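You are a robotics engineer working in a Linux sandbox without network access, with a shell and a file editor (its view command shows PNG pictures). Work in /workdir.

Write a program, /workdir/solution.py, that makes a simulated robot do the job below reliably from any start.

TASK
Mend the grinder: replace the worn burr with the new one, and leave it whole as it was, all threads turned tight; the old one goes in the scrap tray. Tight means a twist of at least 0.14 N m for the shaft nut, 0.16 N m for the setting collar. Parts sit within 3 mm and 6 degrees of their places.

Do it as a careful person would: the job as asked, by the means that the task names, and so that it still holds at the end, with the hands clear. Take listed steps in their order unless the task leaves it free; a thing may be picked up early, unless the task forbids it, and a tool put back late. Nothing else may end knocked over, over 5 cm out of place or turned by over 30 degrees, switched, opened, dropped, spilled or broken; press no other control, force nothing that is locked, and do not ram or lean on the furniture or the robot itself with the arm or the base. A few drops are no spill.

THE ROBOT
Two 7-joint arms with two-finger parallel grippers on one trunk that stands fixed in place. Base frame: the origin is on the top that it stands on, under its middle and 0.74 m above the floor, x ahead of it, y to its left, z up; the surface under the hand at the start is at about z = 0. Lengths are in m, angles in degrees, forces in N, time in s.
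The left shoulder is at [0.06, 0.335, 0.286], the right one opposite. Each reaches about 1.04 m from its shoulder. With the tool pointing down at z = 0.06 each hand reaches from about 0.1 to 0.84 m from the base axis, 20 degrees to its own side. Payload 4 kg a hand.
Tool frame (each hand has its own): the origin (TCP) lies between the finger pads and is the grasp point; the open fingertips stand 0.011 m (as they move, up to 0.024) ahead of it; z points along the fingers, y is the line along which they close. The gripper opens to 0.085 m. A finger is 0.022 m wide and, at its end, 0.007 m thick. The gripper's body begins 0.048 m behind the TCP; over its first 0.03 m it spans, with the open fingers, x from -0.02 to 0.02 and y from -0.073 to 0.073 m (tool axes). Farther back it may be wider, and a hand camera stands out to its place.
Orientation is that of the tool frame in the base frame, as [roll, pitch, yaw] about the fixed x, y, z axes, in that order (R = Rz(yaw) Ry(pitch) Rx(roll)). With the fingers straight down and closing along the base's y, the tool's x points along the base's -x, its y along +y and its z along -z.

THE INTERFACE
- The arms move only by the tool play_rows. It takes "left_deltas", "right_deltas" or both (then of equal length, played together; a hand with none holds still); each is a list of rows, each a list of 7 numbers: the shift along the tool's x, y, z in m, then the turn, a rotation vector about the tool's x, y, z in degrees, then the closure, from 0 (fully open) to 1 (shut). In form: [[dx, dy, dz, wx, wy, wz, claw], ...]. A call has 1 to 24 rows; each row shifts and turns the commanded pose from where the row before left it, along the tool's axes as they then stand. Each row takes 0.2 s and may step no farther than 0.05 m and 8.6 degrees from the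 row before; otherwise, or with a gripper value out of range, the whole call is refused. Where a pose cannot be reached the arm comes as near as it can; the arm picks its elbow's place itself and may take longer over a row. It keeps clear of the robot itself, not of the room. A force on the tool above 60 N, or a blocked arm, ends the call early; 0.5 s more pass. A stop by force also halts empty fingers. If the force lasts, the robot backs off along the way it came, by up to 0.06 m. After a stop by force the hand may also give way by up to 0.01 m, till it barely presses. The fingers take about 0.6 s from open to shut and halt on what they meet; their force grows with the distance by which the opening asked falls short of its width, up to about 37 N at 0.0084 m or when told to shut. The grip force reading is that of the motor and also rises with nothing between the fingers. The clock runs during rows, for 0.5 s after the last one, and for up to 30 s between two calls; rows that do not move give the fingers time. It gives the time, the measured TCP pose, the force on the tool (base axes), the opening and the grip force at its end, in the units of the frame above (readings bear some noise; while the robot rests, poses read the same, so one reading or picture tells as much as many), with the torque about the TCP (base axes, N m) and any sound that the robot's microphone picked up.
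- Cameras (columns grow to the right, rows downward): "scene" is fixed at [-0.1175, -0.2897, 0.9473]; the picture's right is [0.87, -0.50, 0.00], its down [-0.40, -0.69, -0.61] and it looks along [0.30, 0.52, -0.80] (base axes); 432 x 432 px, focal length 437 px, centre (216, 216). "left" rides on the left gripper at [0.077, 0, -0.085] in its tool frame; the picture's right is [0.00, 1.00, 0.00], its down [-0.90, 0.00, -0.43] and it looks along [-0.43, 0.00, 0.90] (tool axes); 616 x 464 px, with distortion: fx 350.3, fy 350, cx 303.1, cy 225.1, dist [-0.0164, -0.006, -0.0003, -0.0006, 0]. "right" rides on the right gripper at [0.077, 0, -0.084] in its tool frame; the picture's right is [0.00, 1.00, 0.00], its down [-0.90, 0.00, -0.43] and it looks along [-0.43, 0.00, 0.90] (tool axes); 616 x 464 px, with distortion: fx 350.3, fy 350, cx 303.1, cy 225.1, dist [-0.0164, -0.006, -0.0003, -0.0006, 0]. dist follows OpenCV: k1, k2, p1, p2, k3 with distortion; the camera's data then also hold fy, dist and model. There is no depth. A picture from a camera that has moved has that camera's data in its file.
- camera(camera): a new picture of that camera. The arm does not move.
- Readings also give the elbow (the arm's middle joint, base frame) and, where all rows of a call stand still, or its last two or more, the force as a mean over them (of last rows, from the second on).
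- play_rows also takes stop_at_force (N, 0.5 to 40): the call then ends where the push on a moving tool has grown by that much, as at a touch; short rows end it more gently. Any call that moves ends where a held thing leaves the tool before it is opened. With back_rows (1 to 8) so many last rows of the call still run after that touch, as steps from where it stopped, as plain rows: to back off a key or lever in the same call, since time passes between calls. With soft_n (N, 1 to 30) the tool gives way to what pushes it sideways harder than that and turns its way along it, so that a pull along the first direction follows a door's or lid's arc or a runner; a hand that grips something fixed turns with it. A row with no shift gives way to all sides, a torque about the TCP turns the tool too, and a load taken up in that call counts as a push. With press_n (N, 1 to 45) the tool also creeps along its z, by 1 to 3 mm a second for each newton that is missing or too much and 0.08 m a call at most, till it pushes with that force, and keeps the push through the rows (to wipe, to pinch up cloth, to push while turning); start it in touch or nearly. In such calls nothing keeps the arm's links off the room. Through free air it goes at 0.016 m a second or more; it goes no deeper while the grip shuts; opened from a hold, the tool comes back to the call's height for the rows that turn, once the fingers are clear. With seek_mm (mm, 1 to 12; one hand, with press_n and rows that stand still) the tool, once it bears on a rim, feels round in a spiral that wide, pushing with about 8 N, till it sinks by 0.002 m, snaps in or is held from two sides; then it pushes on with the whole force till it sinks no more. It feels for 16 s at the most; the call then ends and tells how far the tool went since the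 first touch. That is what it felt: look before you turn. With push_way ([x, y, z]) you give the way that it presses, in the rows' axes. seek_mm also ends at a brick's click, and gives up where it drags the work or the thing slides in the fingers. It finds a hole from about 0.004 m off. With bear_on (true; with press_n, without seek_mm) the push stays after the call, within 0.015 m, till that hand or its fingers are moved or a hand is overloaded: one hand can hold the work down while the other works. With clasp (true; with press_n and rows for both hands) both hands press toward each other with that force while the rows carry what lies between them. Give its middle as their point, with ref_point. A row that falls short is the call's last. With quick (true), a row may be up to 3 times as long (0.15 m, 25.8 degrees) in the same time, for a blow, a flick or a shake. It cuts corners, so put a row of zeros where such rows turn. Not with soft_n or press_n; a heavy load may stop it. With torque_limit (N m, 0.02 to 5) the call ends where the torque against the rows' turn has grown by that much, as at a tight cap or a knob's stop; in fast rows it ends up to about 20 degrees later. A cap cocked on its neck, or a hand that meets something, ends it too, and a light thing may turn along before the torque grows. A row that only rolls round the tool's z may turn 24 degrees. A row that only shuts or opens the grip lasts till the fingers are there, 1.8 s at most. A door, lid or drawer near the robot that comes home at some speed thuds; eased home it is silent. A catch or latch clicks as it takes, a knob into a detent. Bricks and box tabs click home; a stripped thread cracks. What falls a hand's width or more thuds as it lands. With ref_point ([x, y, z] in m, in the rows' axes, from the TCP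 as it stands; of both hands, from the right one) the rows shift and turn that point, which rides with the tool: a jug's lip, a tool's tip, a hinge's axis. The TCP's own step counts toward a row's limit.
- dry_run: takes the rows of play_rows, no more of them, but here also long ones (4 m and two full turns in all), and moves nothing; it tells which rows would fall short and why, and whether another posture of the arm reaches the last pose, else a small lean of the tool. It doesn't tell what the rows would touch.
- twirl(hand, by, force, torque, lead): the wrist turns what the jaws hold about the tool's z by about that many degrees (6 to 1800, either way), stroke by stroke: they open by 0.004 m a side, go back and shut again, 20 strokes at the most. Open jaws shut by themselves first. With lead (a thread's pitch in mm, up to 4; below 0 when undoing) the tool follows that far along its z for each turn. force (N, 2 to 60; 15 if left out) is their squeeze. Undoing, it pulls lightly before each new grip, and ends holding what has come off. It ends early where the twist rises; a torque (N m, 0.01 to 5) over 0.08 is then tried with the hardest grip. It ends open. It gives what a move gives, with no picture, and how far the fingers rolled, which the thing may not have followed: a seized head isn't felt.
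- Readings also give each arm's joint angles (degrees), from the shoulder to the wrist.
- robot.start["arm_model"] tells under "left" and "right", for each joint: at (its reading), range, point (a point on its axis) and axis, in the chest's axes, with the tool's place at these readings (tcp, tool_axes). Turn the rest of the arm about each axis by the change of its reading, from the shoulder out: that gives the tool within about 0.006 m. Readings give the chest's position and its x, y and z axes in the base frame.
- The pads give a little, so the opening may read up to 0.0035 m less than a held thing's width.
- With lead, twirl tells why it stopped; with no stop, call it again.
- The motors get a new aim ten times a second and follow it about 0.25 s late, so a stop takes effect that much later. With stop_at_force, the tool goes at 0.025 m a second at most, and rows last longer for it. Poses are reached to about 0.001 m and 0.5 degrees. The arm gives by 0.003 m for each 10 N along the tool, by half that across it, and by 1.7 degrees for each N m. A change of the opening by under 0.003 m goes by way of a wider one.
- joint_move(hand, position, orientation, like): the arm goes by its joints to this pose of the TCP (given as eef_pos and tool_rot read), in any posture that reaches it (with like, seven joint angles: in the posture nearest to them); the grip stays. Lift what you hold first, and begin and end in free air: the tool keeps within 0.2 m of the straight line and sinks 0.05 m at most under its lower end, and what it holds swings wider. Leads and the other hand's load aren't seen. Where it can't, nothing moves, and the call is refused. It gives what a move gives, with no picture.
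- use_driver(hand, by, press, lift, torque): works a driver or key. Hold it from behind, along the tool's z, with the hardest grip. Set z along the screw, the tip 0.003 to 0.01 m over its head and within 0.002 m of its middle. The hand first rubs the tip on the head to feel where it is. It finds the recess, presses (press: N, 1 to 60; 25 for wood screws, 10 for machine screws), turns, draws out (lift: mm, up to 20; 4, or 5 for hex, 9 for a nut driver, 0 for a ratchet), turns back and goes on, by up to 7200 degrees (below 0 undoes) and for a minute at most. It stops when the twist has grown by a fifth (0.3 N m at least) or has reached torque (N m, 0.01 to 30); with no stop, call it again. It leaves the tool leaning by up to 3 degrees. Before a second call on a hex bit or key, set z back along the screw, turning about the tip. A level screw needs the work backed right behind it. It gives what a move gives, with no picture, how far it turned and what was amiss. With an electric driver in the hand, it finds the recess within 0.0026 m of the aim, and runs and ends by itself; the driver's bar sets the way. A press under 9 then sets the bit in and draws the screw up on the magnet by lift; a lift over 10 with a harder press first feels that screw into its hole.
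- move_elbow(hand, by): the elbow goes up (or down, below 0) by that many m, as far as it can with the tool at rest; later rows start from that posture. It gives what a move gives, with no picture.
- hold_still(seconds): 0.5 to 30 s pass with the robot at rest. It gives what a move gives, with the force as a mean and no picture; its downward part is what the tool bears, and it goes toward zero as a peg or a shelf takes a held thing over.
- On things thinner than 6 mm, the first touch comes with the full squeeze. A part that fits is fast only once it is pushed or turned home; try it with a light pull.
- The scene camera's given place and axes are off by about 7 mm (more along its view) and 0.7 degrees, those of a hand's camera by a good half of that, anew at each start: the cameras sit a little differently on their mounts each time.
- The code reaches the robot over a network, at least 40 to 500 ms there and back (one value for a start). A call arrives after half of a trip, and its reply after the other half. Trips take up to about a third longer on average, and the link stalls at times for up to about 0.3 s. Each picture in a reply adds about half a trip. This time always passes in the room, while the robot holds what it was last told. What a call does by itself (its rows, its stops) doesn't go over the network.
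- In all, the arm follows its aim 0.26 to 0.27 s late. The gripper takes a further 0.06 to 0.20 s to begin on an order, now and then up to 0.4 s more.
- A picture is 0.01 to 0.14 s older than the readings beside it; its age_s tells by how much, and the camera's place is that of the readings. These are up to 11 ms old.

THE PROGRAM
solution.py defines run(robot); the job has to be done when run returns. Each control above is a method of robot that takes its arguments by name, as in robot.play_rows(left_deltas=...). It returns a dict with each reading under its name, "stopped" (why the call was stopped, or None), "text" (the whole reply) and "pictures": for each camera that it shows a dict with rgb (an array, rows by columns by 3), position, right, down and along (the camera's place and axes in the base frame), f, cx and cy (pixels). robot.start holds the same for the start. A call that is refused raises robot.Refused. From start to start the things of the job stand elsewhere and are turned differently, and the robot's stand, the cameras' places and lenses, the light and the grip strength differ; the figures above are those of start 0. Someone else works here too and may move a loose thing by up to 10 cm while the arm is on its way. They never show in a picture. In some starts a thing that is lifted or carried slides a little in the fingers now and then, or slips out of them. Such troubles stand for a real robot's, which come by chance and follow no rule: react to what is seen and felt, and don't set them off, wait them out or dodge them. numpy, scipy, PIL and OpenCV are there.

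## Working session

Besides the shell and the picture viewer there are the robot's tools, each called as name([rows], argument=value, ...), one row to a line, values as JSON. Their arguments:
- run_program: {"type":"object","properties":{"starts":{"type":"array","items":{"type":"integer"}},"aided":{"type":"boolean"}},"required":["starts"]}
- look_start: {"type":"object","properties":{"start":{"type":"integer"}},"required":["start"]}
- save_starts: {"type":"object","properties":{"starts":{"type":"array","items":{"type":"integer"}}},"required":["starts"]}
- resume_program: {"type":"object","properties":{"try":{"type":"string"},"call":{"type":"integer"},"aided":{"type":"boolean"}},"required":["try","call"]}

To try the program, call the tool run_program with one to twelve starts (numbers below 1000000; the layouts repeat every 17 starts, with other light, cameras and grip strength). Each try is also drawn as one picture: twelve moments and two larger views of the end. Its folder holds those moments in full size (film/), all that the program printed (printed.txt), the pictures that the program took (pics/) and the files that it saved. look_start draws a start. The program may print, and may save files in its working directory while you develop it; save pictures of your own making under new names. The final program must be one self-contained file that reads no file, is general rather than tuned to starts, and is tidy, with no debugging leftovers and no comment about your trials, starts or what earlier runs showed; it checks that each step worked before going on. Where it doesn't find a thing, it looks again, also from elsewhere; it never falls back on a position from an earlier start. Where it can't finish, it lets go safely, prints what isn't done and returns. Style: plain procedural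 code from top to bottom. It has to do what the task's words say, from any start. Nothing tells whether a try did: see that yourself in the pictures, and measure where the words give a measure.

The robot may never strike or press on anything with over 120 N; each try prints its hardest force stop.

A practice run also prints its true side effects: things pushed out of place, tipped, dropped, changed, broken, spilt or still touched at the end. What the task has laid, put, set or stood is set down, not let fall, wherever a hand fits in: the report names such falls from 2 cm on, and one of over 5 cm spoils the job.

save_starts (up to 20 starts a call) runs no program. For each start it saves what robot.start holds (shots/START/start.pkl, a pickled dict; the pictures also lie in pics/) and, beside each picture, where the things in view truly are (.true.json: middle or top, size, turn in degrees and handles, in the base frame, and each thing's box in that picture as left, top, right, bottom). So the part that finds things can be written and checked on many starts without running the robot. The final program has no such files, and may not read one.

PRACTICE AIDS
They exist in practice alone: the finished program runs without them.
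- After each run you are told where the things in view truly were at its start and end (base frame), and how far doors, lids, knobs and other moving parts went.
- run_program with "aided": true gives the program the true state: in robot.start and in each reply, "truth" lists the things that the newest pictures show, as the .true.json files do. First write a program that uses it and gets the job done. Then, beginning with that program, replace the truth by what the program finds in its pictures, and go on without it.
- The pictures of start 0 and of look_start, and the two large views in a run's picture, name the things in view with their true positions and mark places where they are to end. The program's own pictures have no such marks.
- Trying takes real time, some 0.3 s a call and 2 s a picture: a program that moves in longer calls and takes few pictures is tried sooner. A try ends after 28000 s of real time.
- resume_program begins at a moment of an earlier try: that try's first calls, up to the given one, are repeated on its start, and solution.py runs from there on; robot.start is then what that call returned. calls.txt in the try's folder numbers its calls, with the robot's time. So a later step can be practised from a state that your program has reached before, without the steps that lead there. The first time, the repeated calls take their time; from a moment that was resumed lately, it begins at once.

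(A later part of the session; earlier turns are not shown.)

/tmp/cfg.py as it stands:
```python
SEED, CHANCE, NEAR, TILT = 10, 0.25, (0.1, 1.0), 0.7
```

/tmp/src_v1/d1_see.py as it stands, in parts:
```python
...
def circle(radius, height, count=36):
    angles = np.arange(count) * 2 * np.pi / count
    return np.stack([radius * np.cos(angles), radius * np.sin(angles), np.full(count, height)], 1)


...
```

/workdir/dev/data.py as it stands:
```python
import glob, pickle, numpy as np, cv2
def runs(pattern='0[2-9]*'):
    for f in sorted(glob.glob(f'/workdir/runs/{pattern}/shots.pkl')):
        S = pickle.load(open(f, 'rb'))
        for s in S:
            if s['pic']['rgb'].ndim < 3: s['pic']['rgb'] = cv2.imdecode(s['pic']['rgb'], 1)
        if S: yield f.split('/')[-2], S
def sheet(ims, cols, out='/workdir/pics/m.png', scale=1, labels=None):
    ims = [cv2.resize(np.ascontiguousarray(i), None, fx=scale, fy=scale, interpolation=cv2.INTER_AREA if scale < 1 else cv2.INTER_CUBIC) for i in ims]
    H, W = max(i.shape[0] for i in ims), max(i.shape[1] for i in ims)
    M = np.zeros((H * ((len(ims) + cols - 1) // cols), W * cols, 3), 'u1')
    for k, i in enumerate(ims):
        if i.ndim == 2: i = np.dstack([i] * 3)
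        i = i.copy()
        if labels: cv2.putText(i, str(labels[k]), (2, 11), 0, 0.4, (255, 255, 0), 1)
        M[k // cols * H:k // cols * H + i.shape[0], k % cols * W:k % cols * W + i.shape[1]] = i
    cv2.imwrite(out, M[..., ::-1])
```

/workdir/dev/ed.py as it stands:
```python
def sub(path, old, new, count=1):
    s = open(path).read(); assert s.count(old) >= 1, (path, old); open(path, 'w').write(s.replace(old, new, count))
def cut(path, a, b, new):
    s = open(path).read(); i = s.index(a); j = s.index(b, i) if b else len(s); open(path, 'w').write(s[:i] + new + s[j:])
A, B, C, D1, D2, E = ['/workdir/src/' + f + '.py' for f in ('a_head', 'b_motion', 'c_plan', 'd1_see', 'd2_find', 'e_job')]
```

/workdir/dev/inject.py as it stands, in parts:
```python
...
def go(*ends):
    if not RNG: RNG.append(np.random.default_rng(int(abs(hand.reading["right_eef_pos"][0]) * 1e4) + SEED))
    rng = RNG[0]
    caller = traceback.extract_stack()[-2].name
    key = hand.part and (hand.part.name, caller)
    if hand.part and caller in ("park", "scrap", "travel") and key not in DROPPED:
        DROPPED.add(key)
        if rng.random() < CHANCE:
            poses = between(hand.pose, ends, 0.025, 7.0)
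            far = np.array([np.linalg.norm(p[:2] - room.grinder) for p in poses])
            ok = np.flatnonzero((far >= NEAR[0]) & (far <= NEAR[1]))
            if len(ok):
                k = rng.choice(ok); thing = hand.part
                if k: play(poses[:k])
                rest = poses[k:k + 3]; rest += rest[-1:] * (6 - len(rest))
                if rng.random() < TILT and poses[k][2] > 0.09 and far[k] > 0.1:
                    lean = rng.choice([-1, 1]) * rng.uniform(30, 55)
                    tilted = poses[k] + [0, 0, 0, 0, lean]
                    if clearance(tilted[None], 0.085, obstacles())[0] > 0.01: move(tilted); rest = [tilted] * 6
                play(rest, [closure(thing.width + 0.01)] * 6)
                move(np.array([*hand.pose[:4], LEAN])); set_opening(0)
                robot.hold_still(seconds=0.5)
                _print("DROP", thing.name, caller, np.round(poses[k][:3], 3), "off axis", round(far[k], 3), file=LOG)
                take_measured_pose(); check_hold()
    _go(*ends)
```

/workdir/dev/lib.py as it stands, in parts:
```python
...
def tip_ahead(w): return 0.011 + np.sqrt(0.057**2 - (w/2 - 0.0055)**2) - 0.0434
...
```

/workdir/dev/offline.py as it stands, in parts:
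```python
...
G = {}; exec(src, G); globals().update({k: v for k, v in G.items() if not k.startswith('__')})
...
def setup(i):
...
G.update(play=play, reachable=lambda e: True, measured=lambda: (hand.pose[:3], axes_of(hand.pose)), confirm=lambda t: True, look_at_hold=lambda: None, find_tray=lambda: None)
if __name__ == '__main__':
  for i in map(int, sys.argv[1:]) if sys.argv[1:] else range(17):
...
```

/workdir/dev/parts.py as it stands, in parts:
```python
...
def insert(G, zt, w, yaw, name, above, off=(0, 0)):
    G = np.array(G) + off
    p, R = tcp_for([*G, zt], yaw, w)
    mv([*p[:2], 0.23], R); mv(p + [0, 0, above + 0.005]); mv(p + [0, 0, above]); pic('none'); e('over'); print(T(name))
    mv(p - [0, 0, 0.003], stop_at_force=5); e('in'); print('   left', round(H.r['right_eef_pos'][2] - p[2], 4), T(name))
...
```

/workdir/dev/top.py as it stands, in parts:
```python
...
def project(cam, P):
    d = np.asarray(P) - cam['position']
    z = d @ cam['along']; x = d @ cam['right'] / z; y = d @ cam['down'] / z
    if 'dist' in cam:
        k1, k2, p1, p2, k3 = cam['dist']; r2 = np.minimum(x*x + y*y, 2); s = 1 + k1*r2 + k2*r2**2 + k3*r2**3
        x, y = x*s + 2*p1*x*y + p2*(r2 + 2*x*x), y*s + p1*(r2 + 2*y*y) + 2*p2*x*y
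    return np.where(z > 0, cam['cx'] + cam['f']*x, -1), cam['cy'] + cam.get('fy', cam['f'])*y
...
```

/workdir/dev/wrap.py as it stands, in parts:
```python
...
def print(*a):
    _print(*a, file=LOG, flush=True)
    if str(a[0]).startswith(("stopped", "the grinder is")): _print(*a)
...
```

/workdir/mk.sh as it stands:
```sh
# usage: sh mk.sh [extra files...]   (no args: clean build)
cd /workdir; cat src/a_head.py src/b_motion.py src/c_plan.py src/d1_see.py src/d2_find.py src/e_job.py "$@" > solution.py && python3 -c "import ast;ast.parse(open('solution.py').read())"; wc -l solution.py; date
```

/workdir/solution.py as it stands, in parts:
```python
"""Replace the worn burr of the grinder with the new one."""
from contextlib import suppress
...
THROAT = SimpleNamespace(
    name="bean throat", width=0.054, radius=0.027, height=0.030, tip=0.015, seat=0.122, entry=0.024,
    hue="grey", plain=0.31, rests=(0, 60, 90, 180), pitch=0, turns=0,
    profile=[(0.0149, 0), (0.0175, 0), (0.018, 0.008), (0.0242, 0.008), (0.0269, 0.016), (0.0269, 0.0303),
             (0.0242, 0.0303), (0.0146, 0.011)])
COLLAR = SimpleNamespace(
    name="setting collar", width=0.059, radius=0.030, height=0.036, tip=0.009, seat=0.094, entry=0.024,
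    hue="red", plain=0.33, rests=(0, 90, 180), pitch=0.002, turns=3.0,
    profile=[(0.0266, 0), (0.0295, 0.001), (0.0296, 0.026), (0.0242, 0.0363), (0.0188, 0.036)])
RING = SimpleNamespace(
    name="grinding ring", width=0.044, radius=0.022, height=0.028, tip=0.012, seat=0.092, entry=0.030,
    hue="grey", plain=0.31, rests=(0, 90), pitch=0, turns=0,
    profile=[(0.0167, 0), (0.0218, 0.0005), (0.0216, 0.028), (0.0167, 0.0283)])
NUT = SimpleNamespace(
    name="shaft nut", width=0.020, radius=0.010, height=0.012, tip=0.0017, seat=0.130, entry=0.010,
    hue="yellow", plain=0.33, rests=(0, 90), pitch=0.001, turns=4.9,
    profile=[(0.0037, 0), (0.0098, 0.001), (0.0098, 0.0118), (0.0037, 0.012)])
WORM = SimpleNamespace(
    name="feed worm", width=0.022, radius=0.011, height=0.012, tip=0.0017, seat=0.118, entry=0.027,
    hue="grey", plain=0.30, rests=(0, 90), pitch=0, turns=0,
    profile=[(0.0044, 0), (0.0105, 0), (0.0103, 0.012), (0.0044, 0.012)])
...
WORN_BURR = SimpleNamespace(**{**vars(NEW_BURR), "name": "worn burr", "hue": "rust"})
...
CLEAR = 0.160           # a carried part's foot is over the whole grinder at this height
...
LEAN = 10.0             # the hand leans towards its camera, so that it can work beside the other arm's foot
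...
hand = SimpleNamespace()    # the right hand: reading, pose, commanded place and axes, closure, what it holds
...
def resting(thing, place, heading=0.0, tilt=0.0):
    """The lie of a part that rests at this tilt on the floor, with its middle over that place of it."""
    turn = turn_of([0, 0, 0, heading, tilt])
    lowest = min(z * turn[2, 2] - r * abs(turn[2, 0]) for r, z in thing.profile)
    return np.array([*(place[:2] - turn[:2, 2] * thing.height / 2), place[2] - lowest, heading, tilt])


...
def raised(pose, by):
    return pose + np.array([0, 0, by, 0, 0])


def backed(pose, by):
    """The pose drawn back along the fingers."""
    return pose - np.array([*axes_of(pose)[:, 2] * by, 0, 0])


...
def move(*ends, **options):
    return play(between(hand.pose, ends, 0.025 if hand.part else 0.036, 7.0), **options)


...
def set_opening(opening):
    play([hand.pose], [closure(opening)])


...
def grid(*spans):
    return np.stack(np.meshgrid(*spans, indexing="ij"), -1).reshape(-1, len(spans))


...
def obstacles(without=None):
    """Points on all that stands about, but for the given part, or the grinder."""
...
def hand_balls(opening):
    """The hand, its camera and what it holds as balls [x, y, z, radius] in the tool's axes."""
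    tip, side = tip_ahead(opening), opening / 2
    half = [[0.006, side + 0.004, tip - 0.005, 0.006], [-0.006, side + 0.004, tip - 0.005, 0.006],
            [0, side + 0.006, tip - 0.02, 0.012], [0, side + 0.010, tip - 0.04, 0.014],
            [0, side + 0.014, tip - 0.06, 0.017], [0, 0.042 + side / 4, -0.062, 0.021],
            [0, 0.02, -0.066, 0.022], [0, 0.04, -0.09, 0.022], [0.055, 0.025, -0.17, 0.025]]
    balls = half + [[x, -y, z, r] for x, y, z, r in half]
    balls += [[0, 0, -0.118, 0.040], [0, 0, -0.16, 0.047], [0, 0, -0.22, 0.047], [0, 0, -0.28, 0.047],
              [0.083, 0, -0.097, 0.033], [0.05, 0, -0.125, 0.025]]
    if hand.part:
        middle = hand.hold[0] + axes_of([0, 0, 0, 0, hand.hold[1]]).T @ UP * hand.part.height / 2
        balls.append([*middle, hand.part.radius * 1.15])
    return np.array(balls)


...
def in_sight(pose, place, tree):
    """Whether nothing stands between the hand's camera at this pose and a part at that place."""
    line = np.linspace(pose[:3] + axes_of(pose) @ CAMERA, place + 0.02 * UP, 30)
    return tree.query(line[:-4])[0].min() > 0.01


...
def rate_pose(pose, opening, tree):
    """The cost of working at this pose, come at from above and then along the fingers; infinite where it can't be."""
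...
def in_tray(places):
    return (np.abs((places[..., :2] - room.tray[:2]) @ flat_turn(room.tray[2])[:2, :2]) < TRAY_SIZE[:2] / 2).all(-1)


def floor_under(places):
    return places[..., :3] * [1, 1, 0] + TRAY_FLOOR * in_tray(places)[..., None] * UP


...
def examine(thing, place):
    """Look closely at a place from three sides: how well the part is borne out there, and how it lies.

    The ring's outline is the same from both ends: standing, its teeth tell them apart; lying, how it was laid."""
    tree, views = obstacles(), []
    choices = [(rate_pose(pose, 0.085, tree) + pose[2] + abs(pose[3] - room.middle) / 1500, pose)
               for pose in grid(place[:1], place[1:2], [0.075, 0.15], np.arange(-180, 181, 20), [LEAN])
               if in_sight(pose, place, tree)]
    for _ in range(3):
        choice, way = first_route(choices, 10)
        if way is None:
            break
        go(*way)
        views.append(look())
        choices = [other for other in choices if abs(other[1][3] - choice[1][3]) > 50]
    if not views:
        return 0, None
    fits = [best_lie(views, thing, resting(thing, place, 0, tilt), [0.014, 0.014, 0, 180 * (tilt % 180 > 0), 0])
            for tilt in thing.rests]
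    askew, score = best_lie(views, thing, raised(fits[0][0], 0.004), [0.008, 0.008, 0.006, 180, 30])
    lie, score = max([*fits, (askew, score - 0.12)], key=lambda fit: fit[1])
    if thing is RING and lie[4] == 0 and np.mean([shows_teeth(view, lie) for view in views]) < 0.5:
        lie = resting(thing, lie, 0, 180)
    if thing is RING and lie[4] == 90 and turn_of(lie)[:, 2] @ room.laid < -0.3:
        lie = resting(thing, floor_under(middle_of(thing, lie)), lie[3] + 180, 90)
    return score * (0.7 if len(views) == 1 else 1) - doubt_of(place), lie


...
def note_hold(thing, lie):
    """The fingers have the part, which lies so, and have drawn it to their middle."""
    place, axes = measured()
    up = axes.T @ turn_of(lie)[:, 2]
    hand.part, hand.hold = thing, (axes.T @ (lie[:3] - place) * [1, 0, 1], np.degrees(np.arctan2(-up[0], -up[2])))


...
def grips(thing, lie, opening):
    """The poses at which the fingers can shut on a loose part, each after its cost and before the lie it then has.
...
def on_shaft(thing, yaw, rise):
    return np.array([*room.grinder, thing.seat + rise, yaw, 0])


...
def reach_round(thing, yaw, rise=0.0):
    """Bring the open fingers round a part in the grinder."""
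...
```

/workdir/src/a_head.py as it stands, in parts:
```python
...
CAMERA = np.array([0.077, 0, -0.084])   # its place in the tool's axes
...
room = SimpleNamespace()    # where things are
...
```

```bash
cd /workdir && awk '/DROP feed/,0' runs/044_start699/log.txt | grep -E ">>|STUCK|fit [0-9]|fall short|UNW" | cut -c1-200 | awk '!s[substr($0,5)]++' | head -40; python3 - <<'EOF'
import sys; sys.path.insert(0,'/workdir/dev')
from data import *
for n,S in runs('044_start699'):
    S=[s for s in S if s['watch']=='feed worm'][3:15]
    sheet([s['pic']['rgb'] for s in S],4,'/tmp/m.png',0.62,[(s['n'],s['tag'][-22:]) for s in S])
EOF
```

```text
    >> rise_on_shaft None   
    >> spot_part [-0.07    0.0475  0.    ]   
250 examine/first_route/route_to/reachable dry_run right hand would fall short: row 7, 8, 9 (row 7: the arm would meet the robot's body; short by 0.054 m and 25.0 degrees; no clear posture reaches the
251 examine/first_route/route_to/reachable dry_run right hand would fall short: row 7, 8, 9 (row 7: the arm would meet the robot's body; short by 0.053 m and 26.0 degrees; no clear posture reaches the
252 examine/first_route/route_to/reachable dry_run right hand would fall short: row 7, 8, 9, 10 (row 7: the arm would meet the robot's body; short by 0.033 m and 14.0 degrees; no clear posture reaches
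253 examine/first_route/route_to/reachable dry_run right hand would fall short: row 10 (row 10: the arm would meet the robot's body; short by 0.042 m and 0.0 degrees; no clear posture reaches the last
254 examine/first_route/route_to/reachable dry_run right hand would fall short: row 7, 8, 9 (row 7: the arm would meet the robot's body; short by 0.044 m and 18.0 degrees; no clear posture reaches the
255 examine/first_route/route_to/reachable dry_run right hand would fall short: row 7, 8, 9 (row 7: the arm would meet the robot's body; short by 0.043 m and 17.0 degrees; no clear posture reaches the
256 examine/first_route/route_to/reachable dry_run right hand would fall short: row 8, 9, 10 (row 8: the arm would meet the robot's body; short by 0.016 m and 6.0 degrees; no clear posture reaches the
257 examine/first_route/route_to/reachable dry_run right hand would fall short: row 7, 8, 9, 10 (row 7: the arm would meet the robot's body; short by 0.019 m and 7.0 degrees; no clear posture reaches 
    >> examine 0.00 None
    >> spot_part [0.295  0.0675 0.    ]   
    >> spot_part [0.1625 0.175  0.    ]   
       fit 2 [-7.4  3.5  0.   0.   0. ] tilt 0 score 0.20
       fit 2 [-1.1  5.2  0.   2.   0. ] tilt 90 score 0.20
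       fit 2 [-3.4 -3.2 -5.2 61.8 29.5] tilt 0 score 0.23
    >> examine 0.20 [0.1554, 0.1802, 0.0105, 1.9971, 90.0]
    >> spot_part [0.16  0.275 0.   ]   
       fit 1 [-3.1  5.7  0.   0.   0. ] tilt 0 score 0.22
       fit 1 [-7.8  7.1  0.  84.8  0. ] tilt 90 score 0.26
       fit 1 [  1.8  -1.   -4.3 165.8  18.9] tilt 0 score 0.26
    >> examine 0.18 [0.1462, 0.2821, 0.0105, 84.8407, 90.0]
    >> spot_part [0.1575 0.2775 0.    ]   
       fit 1 [-1.5  3.2  0.   0.   0. ] tilt 0 score 0.23
       fit 1 [ 2.7  1.8  0.  89.6  0. ] tilt 90 score 0.29
       fit 1 [  0.3   3.1  -5.8  38.2 -16.2] tilt 0 score 0.27
    >> examine 0.10 [0.1542, 0.2793, 0.0105, 89.5561, 90.0]
    >> spot_part [-0.03  0.05  0.  ]   
291 examine/first_route/route_to/reachable dry_run right hand would fall short: row 11 (row 11: the arm would meet the robot's body; short by 0.03 m and 0.0 degrees; no clear posture reaches the last 
292 examine/first_route/route_to/reachable dry_run right hand would fall short: row 11 (row 11: the arm would meet the robot's body; short by 0.028 m and 0.0 degrees; no clear posture reaches the last
295 examine/first_route/route_to/reachable dry_run right hand would fall short: row 8, 9, 10 (row 8: the arm would meet the robot's body; short by 0.022 m and 5.0 degrees; no clear posture reaches the
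297 examine/first_route/route_to/reachable dry_run right hand would fall short: row 8, 9, 10, 11 (row 8: the arm would meet the robot's body; short by 0.005 m and 1.0 degrees; no clear posture reaches
298 examine/first_route/route_to/reachable dry_run right hand would fall short: row 9, 10, 11 (row 9: the arm would meet the robot's body; short by 0.007 m and 1.0 degrees; no clear posture reaches th
299 examine/first_route/route_to/reachable dry_run right hand would fall short: row 9, 10, 11, 12 (row 9: the arm would meet the robot's body; short by 0.034 m and 6.0 degrees; no clear posture reache
300 examine/first_route/route_to/reachable dry_run right hand would fall short: row 8, 9, 10 (row 8: the arm would meet the robot's body; short by 0.006 m and 1.0 degrees; no clear posture reaches the
301 examine/first_route/route_to/reachable dry_run right hand would fall short: row 7, 8, 9, 10 (row 7: the arm would meet the robot's body; short by 0.008 m and 1.0 degrees; no clear posture reaches 
302 examine/first_route/route_to/reachable dry_run right hand would fall short: row 9, 10 (row 9: the arm would meet the robot's body; short by 0.005 m and 0.0 degrees; no clear posture reaches the la
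303 examine/first_route/route_to/reachable dry_run right hand would fall short: row 11 (row 11: the arm would meet the robot's body; short by 0.042 m and 0.0 degrees; no clear posture reaches the last
304 examine/first_route/route_to/reachable dry_run right hand would fall short: row 10 (row 10: the arm would meet the robot's body; short by 0.045 m and 0.0 degrees; no clear posture reaches the last
       fit 2 [-6.8  2.7  0.   0.   0. ] tilt 0 score 0.20
```

View /tmp/m.png

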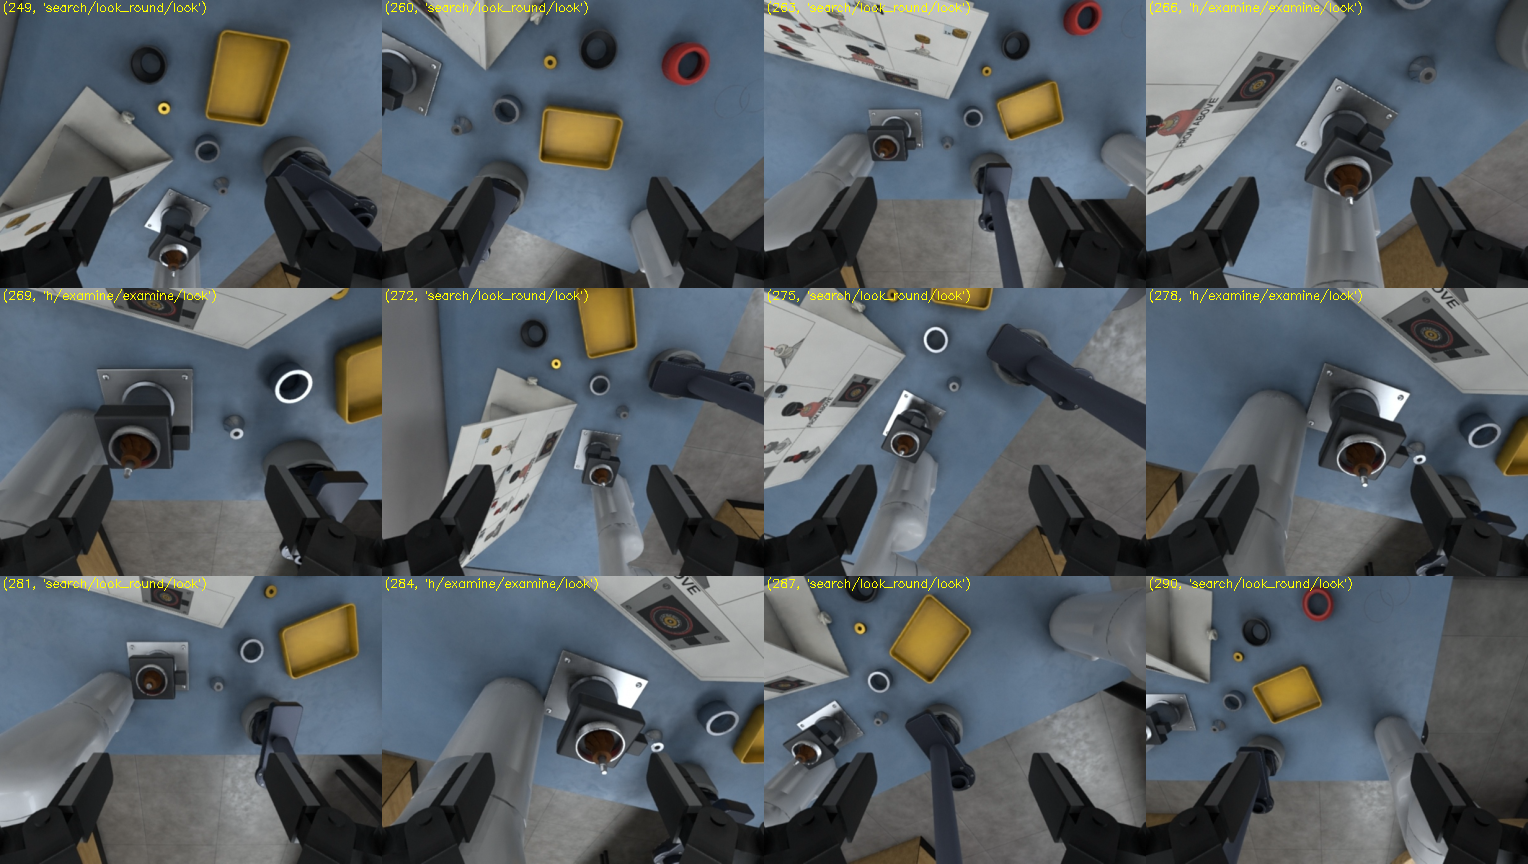

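```bash
cd /workdir && python3 - <<'EOF'
import cv2
im=cv2.imread('/workdir/runs/042_start610/pics/249_right.png'); im2=cv2.imread('/workdir/runs/042_start610/pics/000_scene.png')
import glob
c=im[250:464,120:500]; c=(255*(c/255)**0.5).astype('u1'); cv2.imwrite('/tmp/f.png',cv2.resize(c,None,fx=3.5,fy=3.5,interpolation=cv2.INTER_CUBIC))
EOF
cat > /tmp/fing.py <<'EOF'
import sys, glob, json; import numpy as np, cv2
for f in sorted(glob.glob('/workdir/src/*.py')): exec(compile(open(f).read(), f, 'exec'), globals())
im = cv2.imread('/tmp/f.png'); room.mount = np.zeros(6); room.shift = np.zeros(3)
view = SimpleNamespace(position=CAMERA, axes=np.array([[0, 1, 0], [-0.9026, 0, -0.4305], [-0.4305, 0, 0.9026]]).T, focal=np.array([350.3, 350]), centre=np.array([303.1, 225.1]), dist=[-0.0164, -0.006, -0.0003, -0.0006, 0])
p = json.load(open('/workdir/runs/042_start610/pics/249_right.json')); view.centre = np.array([p['cx'], p['cy']]); view.focal = np.array([p['f'], p['fy']]); view.dist = p['dist']
o = 0.052; tip = tip_ahead(o)
for s in (-1, 1):
    for t, col in ((0, (0, 255, 0)), (0.007, (0, 255, 255)), (0.012, (0, 128, 255)), (0.018, (0, 0, 255))):
        for h in np.arange(0, 0.051, 0.01):
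            q = (project(view, np.array([0.011, s * (o / 2 + t), tip - h])) - [120, 250] + 0.5) * 3.5
            cv2.circle(im, tuple(q.astype(int).tolist()), 2, col, -1)
cv2.imwrite('/tmp/f.png', im)
EOF
python3 /tmp/fing.py
```

```text
(no output)
```

View /tmp/f.png

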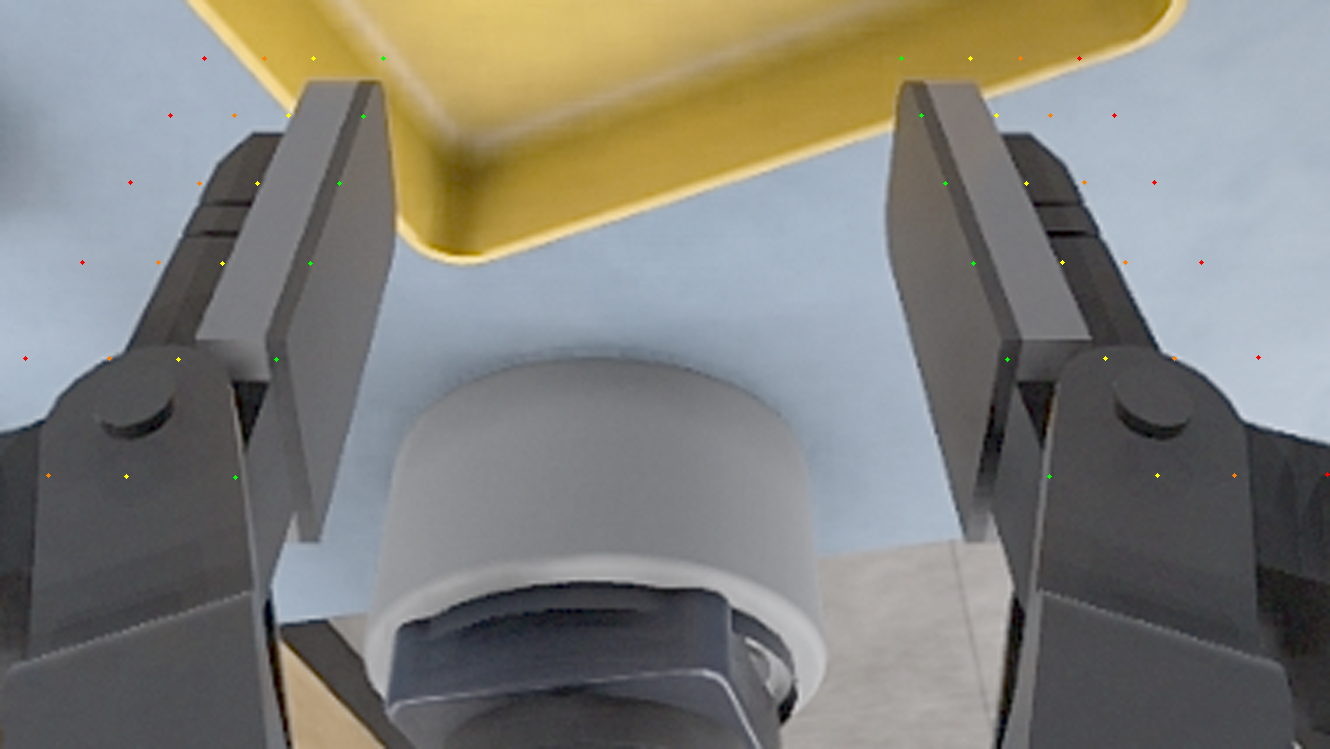

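```bash
cd /workdir && cat > /tmp/e5.py <<'EOF'
import sys; sys.path.insert(0, '/workdir/dev')
from ed import *
sub(C, '''            [0, side + 0.006, tip - 0.02, 0.012], [0, side + 0.010, tip - 0.04, 0.014],
            [0, side + 0.014, tip - 0.06, 0.017], [0, 0.042 + side / 4, -0.062, 0.021],
            [0, 0.02, -0.066, 0.022], [0, 0.04, -0.09, 0.022], [0.055, 0.025, -0.17, 0.025]]
''', '''            [0.005, side + 0.006, tip - 0.019, 0.007], [-0.005, side + 0.006, tip - 0.019, 0.007],
            [0, side + 0.010, tip - 0.04, 0.014], [0, side + 0.014, tip - 0.06, 0.017],
            [0, 0.042 + side / 4, -0.062, 0.021], [0, 0.02, -0.066, 0.022], [0, 0.04, -0.09, 0.022],
            [0.055, 0.025, -0.17, 0.025]]
''')
sub(D2, '''    tree, views = obstacles(), []
    choices = [(rate_pose(pose, 0.085, tree) + pose[2] + abs(pose[3] - room.middle) / 1500, pose)
               for pose in grid(place[:1], place[1:2], [0.075, 0.15], np.arange(-180, 181, 20), [LEAN])
               if in_sight(pose, place, tree)]
''', '''    tree, views, yaws = obstacles(), [], np.arange(-180, 181, 20)
    poses = [*grid(place[:1], place[1:2], [0.075, 0.15], yaws, [LEAN]),
             *(backed(pose, 0.12) for pose in grid(*place[:, None], yaws, [-30, 30]))]
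    choices = [(rate_pose(pose, 0.085, tree) + pose[2] + abs(pose[3] - room.middle) / 1500 + 0.15 * (pose[4] != LEAN),
                pose) for pose in poses if in_sight(pose, place, tree)]
''')
EOF
python3 /tmp/e5.py && sh mk.sh && awk 'length > 120' solution.py; cat > /tmp/nogrip2.py <<'EOF'
import sys, os; sys.path.insert(0, '/workdir/dev'); os.chdir('/workdir')
exec(open('dev/offline.py').read().split("if __name__ == '__main__':")[0].replace("'src/'", repr(sys.argv[1] + '/')))
from multiprocessing import Pool
def has(th, lie, drop=()):
    old = dict(room.loose)
    for d in drop: room.loose.pop(d, None)
    room.loose[th.name] = th, lie; n = 0
    for gap in (0.02, 0.01):
        n = n or sum(c[0] < np.inf for c in grips(th, lie, 2 * th.radius + gap))
    room.loose = old
    return n
def looks(place):
    tree, yaws = obstacles(), np.arange(-180, 181, 20)
    a = list(grid(place[:1], place[1:2], [0.075, 0.15], yaws, [LEAN])); b = [backed(p, 0.12) for p in grid(*place[:, None], yaws, [-30, 30])]
    out = []
    for poses in (a, a + b):
        ch = sorted((rate_pose(p, 0.085, tree) + p[2] + abs(p[3] - room.middle) / 1500 + 0.15 * (p[4] != LEAN), p[3]) for p in poses if in_sight(p, place, tree)); ch = [c for c in ch if c[0] < 9]; n = 0
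        while ch and n < 3: y = ch[0][1]; ch = [c for c in ch if abs(c[1] - y) > 50]; n += 1
        out.append(n)
        if n == 3: return [out[0], 3]
    return out
def one(i):
    try: setup(i)
    except KeyError: return []
    rng = np.random.default_rng(i); out = []
    for th in (THROAT, COLLAR, RING, NUT, WORM, WORN_BURR):
        CARRY.clear()
        G['CUR'] = th; reach_round(th, room.middle); set_opening(0); note_hold(th, on_shaft(th, 0, 0)); move(raised(hand.pose, (CLEAR - th.seat)))
        (scrap if th is WORN_BURR else park)(th)
        path = np.array([p for p in CARRY if np.isfinite(p[0])]); keep = room.loose.pop(th.name)
        flat = cKDTree(obstacles().data[obstacles().data[:, 2] < 0.03][:, :2]); n = 0
        while n < 10:
            p = path[rng.integers(len(path))]; p = np.array([*(p[:2] + rng.normal(0, 0.012 + 0.2 * p[2], 2)), 0])
            if flat.query(p[:2])[0] < th.radius + 0.001 or np.linalg.norm(p[:2] - room.grinder) < 0.055: continue
            n += 1
            lie = resting(th, floor_under(p), rng.uniform(0, 360), 0) if rng.random() < 0.6 else resting(th, floor_under(p), rng.uniform(0, 360), th.rests[1])
            out.append((i, th.name, p[:2].round(3).tolist(), lie[4], has(th, lie) or has(th, lie, [k for k in room.loose if k != 'worn burr']), looks(floor_under(p)), bool(in_tray(p))))
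        room.loose[th.name] = keep
    return out
if __name__ == '__main__':
    with Pool(2) as P: R = [r for o in P.map(one, range(17)) for r in o]
    print(len(R), 'no grip', sum(r[4] == 0 for r in R), 'of them in tray', sum(r[4] == 0 and r[6] for r in R), 'in tray', sum(r[6] for r in R))
    g = [r for r in R if r[4]]
    print('with grip, old looks 0/1:', sum(r[5][0] == 0 for r in g), sum(r[5][0] == 1 for r in g), 'new', sum(r[5][1] == 0 for r in g), sum(r[5][1] == 1 for r in g))
EOF
export OMP_NUM_THREADS=1 OPENBLAS_NUM_THREADS=1; timeout 280 python3 /tmp/nogrip2.py old/src_v5; timeout 290 python3 /tmp/nogrip2.py src
```

```text
1299 solution.py
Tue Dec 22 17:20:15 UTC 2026
960 no grip 30 of them in tray 8 in tray 69
with grip, old looks 0/1: 1 24 new 0 2
960 no grip 28 of them in tray 7 in tray 70
with grip, old looks 0/1: 1 27 new 0 2
```

```bash
cd /workdir && sed -i 's/lean = rng.choice(\[-1, 1\]) \* rng.uniform(30, 55)/lean = min(rng.choice([-1, 1]) * rng.uniform(30, 55), 25)/' dev/inject.py && grep -n "lean = " dev/inject.py && cp -r src old/src_v6 && sh mk.sh dev/wrap.py /tmp/cfg.py dev/inject.py
```

```text
23:                    lean = min(rng.choice([-1, 1]) * rng.uniform(30, 55), 25)
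1387 solution.py
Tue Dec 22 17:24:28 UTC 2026
```

run_program(starts=[699,704,721,718,722,719,723,724,726,717,720,738], aided=true)

```text
start 699: the program ran to its end; ended at 1548 s after 703 calls; force stops 0; side effects: none; picture: runs/045_start699/film.png
truly, at the start (base frame, m): bean throat middle [0.114, 0.23, 0.137], turned -90.0 degrees; setting collar middle [0.114, 0.23, 0.112], turned -90.0 degrees; scrap top [0.165, -0.077, 0.004], turned -68.0 degrees; grinder leaflet middle [0.335, 0.285, 0.133], turned -105.0 degrees; scrap tray middle [0.165, -0.077, 0.014], turned -68.0 degrees
truly, at the end (base frame, m): new burr middle [0.114, 0.23, 0.105], turned -105.0 degrees; feed worm middle [0.114, 0.229, 0.124], turned -61.0 degrees; grinding ring middle [0.114, 0.23, 0.106], turned -97.0 degrees; bean throat middle [0.114, 0.229, 0.137], turned -91.0 degrees; shaft nut middle [0.114, 0.23, 0.136], turned -122.0 degrees; setting collar middle [0.114, 0.23, 0.112], turned 86.0 degrees; worn burr middle [0.165, -0.075, 0.017], turned -114.0 degrees; scrap top [0.166, -0.08, 0.004], turned -67.0 degrees; grinder leaflet middle [0.335, 0.285, 0.133], turned -105.0 degrees; scrap tray middle [0.166, -0.08, 0.014], turned -67.0 degrees
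the grinder is mended

start 704: the program ran to its end; ended at 1159 s after 541 calls; force stops 0; side effects: none; picture: runs/045_start704/film.png
truly, at the start (base frame, m): new burr middle [0.073, -0.071, 0.013], turned -88.0 degrees; bean throat middle [0.064, 0.13, 0.137], turned -90.0 degrees; shaft nut middle [0.064, 0.13, 0.136], turned -90.0 degrees; setting collar middle [0.064, 0.13, 0.112], turned -90.0 degrees; scrap top [0.176, -0.193, 0.004], turned -77.0 degrees; grinder leaflet middle [0.237, 0.134, 0.133], turned -88.0 degrees; scrap tray middle [0.176, -0.193, 0.014], turned -77.0 degrees
truly, at the end (base frame, m): new burr middle [0.064, 0.13, 0.105], turned -23.0 degrees; feed worm middle [0.064, 0.129, 0.124], turned -84.0 degrees; grinding ring middle [0.064, 0.13, 0.106], turned -92.0 degrees; bean throat middle [0.064, 0.131, 0.137], turned -90.0 degrees; shaft nut middle [0.064, 0.13, 0.136], turned 131.0 degrees; setting collar middle [0.064, 0.13, 0.112], turned -38.0 degrees; worn burr middle [0.186, -0.193, 0.017], turned -20.0 degrees; scrap top [0.176, -0.193, 0.004], turned -77.0 degrees; grinder leaflet middle [0.237, 0.134, 0.133], turned -88.0 degrees; scrap tray middle [0.176, -0.193, 0.014], turned -77.0 degrees
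the grinder is mended

start 721: the program ran to its end; ended at 2002 s after 859 calls; force stops 0; side effects: gr ring on the floor; picture: runs/045_start721/film.png
truly, at the start (base frame, m): new burr middle [0.073, -0.071, 0.013], turned -88.0 degrees; bean throat middle [0.064, 0.13, 0.137], turned -90.0 degrees; setting collar middle [0.064, 0.13, 0.112], turned -90.0 degrees; grinder leaflet middle [0.237, 0.134, 0.133], turned -88.0 degrees; scrap tray middle [0.176, -0.193, 0.014], turned -77.0 degrees
truly, at the end (base frame, m): new burr middle [0.064, 0.13, 0.105], turned -97.0 degrees; feed worm middle [0.064, 0.13, 0.124], turned -85.0 degrees; shaft nut middle [0.064, 0.13, 0.136], turned -62.0 degrees; grinder leaflet middle [0.237, 0.134, 0.133], turned -88.0 degrees; scrap tray middle [0.176, -0.193, 0.014], turned -77.0 degrees
stopped: the grinding ring is nowhere to be seen, or not to be got at

start 718: the program ran to its end; ended at 1639 s after 724 calls; force stops 0; side effects: none; picture: runs/045_start718/film.png
truly, at the start (base frame, m): new burr middle [0.113, 0.025, 0.013], turned -100.0 degrees; feed worm middle [0.064, 0.13, 0.124], turned -90.0 degrees; bean throat middle [0.064, 0.13, 0.137], turned -90.0 degrees; shaft nut middle [0.064, 0.13, 0.136], turned -90.0 degrees; setting collar middle [0.064, 0.13, 0.112], turned -90.0 degrees; scrap top [0.21, -0.096, 0.004], turned -98.0 degrees; grinder leaflet middle [0.33, 0.249, 0.133], turned -86.0 degrees; scrap tray middle [0.21, -0.096, 0.014], turned -98.0 degrees
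truly, at the end (base frame, m): new burr middle [0.064, 0.13, 0.105], turned -130.0 degrees; feed worm middle [0.064, 0.13, 0.124], turned -15.0 degrees; grinding ring middle [0.064, 0.13, 0.106], turned -146.0 degrees; bean throat middle [0.064, 0.13, 0.137], turned -53.0 degrees; shaft nut middle [0.064, 0.13, 0.136], turned -23.0 degrees; setting collar middle [0.064, 0.13, 0.112], turned -162.0 degrees; worn burr middle [0.21, -0.095, 0.017], turned -97.0 degrees; scrap top [0.21, -0.096, 0.004], turned -98.0 degrees; grinder leaflet middle [0.33, 0.249, 0.133], turned -86.0 degrees; scrap tray middle [0.21, -0.096, 0.014], turned -98.0 degrees
the grinder is mended

start 722: the program ran to its end; ended at 1230 s after 598 calls; force stops 0; side effects: none; picture: runs/045_start722/film.png
truly, at the start (base frame, m): new burr middle [0.024, 0.129, 0.013], turned -97.0 degrees; bean throat middle [0.064, 0.23, 0.137], turned -90.0 degrees; shaft nut middle [0.064, 0.23, 0.136], turned -90.0 degrees; setting collar middle [0.064, 0.23, 0.112], turned -90.0 degrees; scrap top [0.17, -0.079, 0.004], turned -114.0 degrees; scrap tray middle [0.17, -0.079, 0.014], turned -114.0 degrees; grinder leaflet middle [0.283, 0.288, 0.133], turned -106.0 degrees
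truly, at the end (base frame, m): new burr middle [0.063, 0.23, 0.105], turned -124.0 degrees; feed worm middle [0.064, 0.229, 0.124], turned -56.0 degrees; grinding ring middle [0.064, 0.23, 0.106], turned -86.0 degrees; bean throat middle [0.064, 0.23, 0.137], turned -90.0 degrees; shaft nut middle [0.064, 0.23, 0.136], turned -96.0 degrees; setting collar middle [0.064, 0.23, 0.112], turned -71.0 degrees; worn burr middle [0.173, -0.078, 0.017], turned -75.0 degrees; scrap top [0.17, -0.079, 0.004], turned -114.0 degrees; grinder leaflet middle [0.283, 0.288, 0.133], turned -106.0 degrees; scrap tray middle [0.17, -0.079, 0.014], turned -114.0 degrees
the grinder is mended

start 719: the program ran to its end; ended at 1291 s after 537 calls; force stops 0; side effects: none; picture: runs/045_start719/film.png
truly, at the start (base frame, m): new burr middle [0.154, 0.078, 0.013], turned -98.0 degrees; feed worm middle [0.114, 0.18, 0.124], turned -90.0 degrees; bean throat middle [0.114, 0.18, 0.137], turned -90.0 degrees; shaft nut middle [0.114, 0.18, 0.136], turned -90.0 degrees; setting collar middle [0.114, 0.18, 0.112], turned -90.0 degrees; scrap top [0.194, -0.092, 0.004], turned -103.0 degrees; grinder leaflet middle [0.326, 0.255, 0.133], turned -83.0 degrees; scrap tray middle [0.194, -0.092, 0.014], turned -103.0 degrees
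truly, at the end (base frame, m): new burr middle [0.114, 0.181, 0.105], turned -91.0 degrees; feed worm middle [0.115, 0.18, 0.124], turned -100.0 degrees; grinding ring middle [0.114, 0.18, 0.106], turned -90.0 degrees; bean throat middle [0.114, 0.18, 0.137], turned -112.0 degrees; shaft nut middle [0.114, 0.18, 0.136], turned -61.0 degrees; setting collar middle [0.114, 0.18, 0.112], turned -143.0 degrees; worn burr middle [0.192, -0.089, 0.017], turned -98.0 degrees; scrap top [0.194, -0.092, 0.004], turned -103.0 degrees; grinder leaflet middle [0.326, 0.255, 0.133], turned -83.0 degrees; scrap tray middle [0.194, -0.092, 0.014], turned -103.0 degrees
the grinder is mended

start 723: the program ran to its end; ended at 1070 s after 500 calls; force stops 0; side effects: none; picture: runs/045_start723/film.png
truly, at the start (base frame, m): new burr middle [0.171, 0.15, 0.013], turned -96.0 degrees; bean throat middle [0.164, 0.23, 0.137], turned -90.0 degrees; shaft nut middle [0.164, 0.23, 0.136], turned -90.0 degrees; setting collar middle [0.164, 0.23, 0.112], turned -90.0 degrees; scrap top [0.155, -0.058, 0.004], turned -76.0 degrees; grinder leaflet middle [0.415, 0.238, 0.133], turned -97.0 degrees; scrap tray middle [0.155, -0.058, 0.014], turned -76.0 degrees
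truly, at the end (base frame, m): new burr middle [0.164, 0.23, 0.105], turned -45.0 degrees; feed worm middle [0.164, 0.231, 0.124], turned -91.0 degrees; grinding ring middle [0.164, 0.23, 0.106], turned -91.0 degrees; bean throat middle [0.164, 0.23, 0.137], turned 44.0 degrees; shaft nut middle [0.164, 0.23, 0.136], turned -62.0 degrees; setting collar middle [0.164, 0.23, 0.112], turned -142.0 degrees; worn burr middle [0.152, -0.058, 0.017], turned -80.0 degrees; scrap top [0.155, -0.058, 0.004], turned -76.0 degrees; grinder leaflet middle [0.415, 0.238, 0.133], turned -97.0 degrees; scrap tray middle [0.155, -0.058, 0.014], turned -76.0 degrees
the grinder is mended

start 724: the program ran to its end; ended at 1401 s after 686 calls; force stops 0; side effects: none; picture: runs/045_start724/film.png
truly, at the start (base frame, m): new burr middle [0.174, 0.152, 0.013], turned -56.0 degrees; bean throat middle [0.164, 0.23, 0.137], turned -90.0 degrees; shaft nut middle [0.164, 0.23, 0.136], turned -90.0 degrees; setting collar middle [0.164, 0.23, 0.112], turned -90.0 degrees; scrap top [0.187, -0.065, 0.004], turned -66.0 degrees; grinder leaflet middle [0.326, 0.258, 0.133], turned -86.0 degrees; scrap tray middle [0.187, -0.065, 0.014], turned -66.0 degrees
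truly, at the end (base frame, m): new burr middle [0.164, 0.23, 0.105], turned -5.0 degrees; feed worm middle [0.165, 0.23, 0.124], turned -91.0 degrees; grinding ring middle [0.164, 0.23, 0.106], turned -131.0 degrees; bean throat middle [0.165, 0.23, 0.137], turned -139.0 degrees; shaft nut middle [0.164, 0.23, 0.136], turned -59.0 degrees; setting collar middle [0.164, 0.23, 0.112], turned 180.0 degrees; worn burr middle [0.185, -0.062, 0.017], turned -64.0 degrees; scrap top [0.187, -0.065, 0.004], turned -67.0 degrees; grinder leaflet middle [0.326, 0.258, 0.133], turned -86.0 degrees; scrap tray middle [0.187, -0.065, 0.014], turned -67.0 degrees
the grinder is mended

start 726: the program ran to its end; ended at 910 s after 396 calls; force stops 0; side effects: none; picture: runs/045_start726/film.png
truly, at the start (base frame, m): new burr middle [0.047, 0.14, 0.013], turned -100.0 degrees; feed worm middle [0.164, 0.23, 0.124], turned -90.0 degrees; bean throat middle [0.164, 0.23, 0.137], turned -90.0 degrees; shaft nut middle [0.164, 0.23, 0.136], turned -90.0 degrees; setting collar middle [0.164, 0.23, 0.112], turned -90.0 degrees; scrap top [0.172, -0.121, 0.004], turned -99.0 degrees; grinder leaflet middle [0.406, 0.255, 0.133], turned -101.0 degrees; scrap tray middle [0.172, -0.121, 0.014], turned -99.0 degrees
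truly, at the end (base frame, m): new burr middle [0.164, 0.23, 0.105], turned -93.0 degrees; feed worm middle [0.164, 0.23, 0.124], turned -90.0 degrees; grinding ring middle [0.164, 0.23, 0.106], turned -75.0 degrees; bean throat middle [0.164, 0.23, 0.137], turned -90.0 degrees; shaft nut middle [0.164, 0.23, 0.136], turned -60.0 degrees; setting collar middle [0.164, 0.23, 0.112], turned -143.0 degrees; worn burr middle [0.173, -0.122, 0.017], turned -81.0 degrees; scrap top [0.172, -0.121, 0.004], turned -99.0 degrees; grinder leaflet middle [0.406, 0.255, 0.133], turned -101.0 degrees; scrap tray middle [0.172, -0.121, 0.014], turned -99.0 degrees
the grinder is mended

start 717: the program ran to its end; ended at 1152 s after 530 calls; force stops 0; side effects: none; picture: runs/045_start717/film.png
truly, at the start (base frame, m): new burr middle [0.013, 0.126, 0.013], turned -56.0 degrees; bean throat middle [0.164, 0.23, 0.137], turned -90.0 degrees; shaft nut middle [0.164, 0.23, 0.136], turned -90.0 degrees; setting collar middle [0.164, 0.23, 0.112], turned -90.0 degrees; scrap top [0.202, -0.097, 0.004], turned -73.0 degrees; grinder leaflet middle [0.442, 0.279, 0.133], turned -90.0 degrees
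truly, at the end (base frame, m): new burr middle [0.164, 0.23, 0.105], turned -64.0 degrees; feed worm middle [0.165, 0.23, 0.124], turned -24.0 degrees; grinding ring middle [0.164, 0.23, 0.106], turned -93.0 degrees; bean throat middle [0.164, 0.231, 0.137], turned -86.0 degrees; shaft nut middle [0.164, 0.23, 0.136], turned -20.0 degrees; setting collar middle [0.164, 0.23, 0.112], turned -144.0 degrees; worn burr middle [0.202, -0.098, 0.017], turned -63.0 degrees; scrap top [0.202, -0.097, 0.004], turned -73.0 degrees; grinder leaflet middle [0.442, 0.279, 0.133], turned -90.0 degrees; scrap tray middle [0.202, -0.097, 0.014], turned -73.0 degrees
the grinder is mended

start 720: the program ran to its end; ended at 1509 s after 700 calls; force stops 0; side effects: none; picture: runs/045_start720/film.png
truly, at the start (base frame, m): new burr middle [0.124, 0.142, 0.013], turned -126.0 degrees; bean throat middle [0.164, 0.23, 0.137], turned -90.0 degrees; shaft nut middle [0.164, 0.23, 0.136], turned -90.0 degrees; setting collar middle [0.164, 0.23, 0.112], turned -90.0 degrees; grinder leaflet middle [0.338, 0.264, 0.133], turned -86.0 degrees
truly, at the end (base frame, m): new burr middle [0.164, 0.231, 0.105], turned -93.0 degrees; feed worm middle [0.164, 0.23, 0.124], turned -94.0 degrees; grinding ring middle [0.164, 0.23, 0.106], turned -40.0 degrees; bean throat middle [0.164, 0.229, 0.137], turned -159.0 degrees; shaft nut middle [0.164, 0.23, 0.136], turned -141.0 degrees; setting collar middle [0.164, 0.23, 0.112], turned -134.0 degrees; grinder leaflet middle [0.338, 0.264, 0.133], turned -86.0 degrees; scrap tray middle [0.159, -0.108, 0.014], turned -102.0 degrees
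the grinder is mended

start 738: the program ran to its end; ended at 1358 s after 623 calls; force stops 0; side effects: none; picture: runs/045_start738/film.png
truly, at the start (base frame, m): new burr middle [0.073, -0.071, 0.013], turned -88.0 degrees; bean throat middle [0.064, 0.13, 0.137], turned -90.0 degrees; shaft nut middle [0.064, 0.13, 0.136], turned -90.0 degrees; setting collar middle [0.064, 0.13, 0.112], turned -90.0 degrees; grinder leaflet middle [0.237, 0.134, 0.133], turned -88.0 degrees; scrap tray middle [0.176, -0.193, 0.014], turned -77.0 degrees
truly, at the end (base frame, m): new burr middle [0.064, 0.13, 0.105], turned 165.0 degrees; feed worm middle [0.064, 0.13, 0.124], turned -89.0 degrees; grinding ring middle [0.064, 0.13, 0.106], turned -94.0 degrees; bean throat middle [0.063, 0.13, 0.137], turned -93.0 degrees; shaft nut middle [0.064, 0.13, 0.136], turned 140.0 degrees; setting collar middle [0.064, 0.13, 0.112], turned -35.0 degrees; grinder leaflet middle [0.237, 0.134, 0.133], turned -88.0 degrees; scrap tray middle [0.176, -0.193, 0.014], turned -77.0 degrees
the grinder is mended
```

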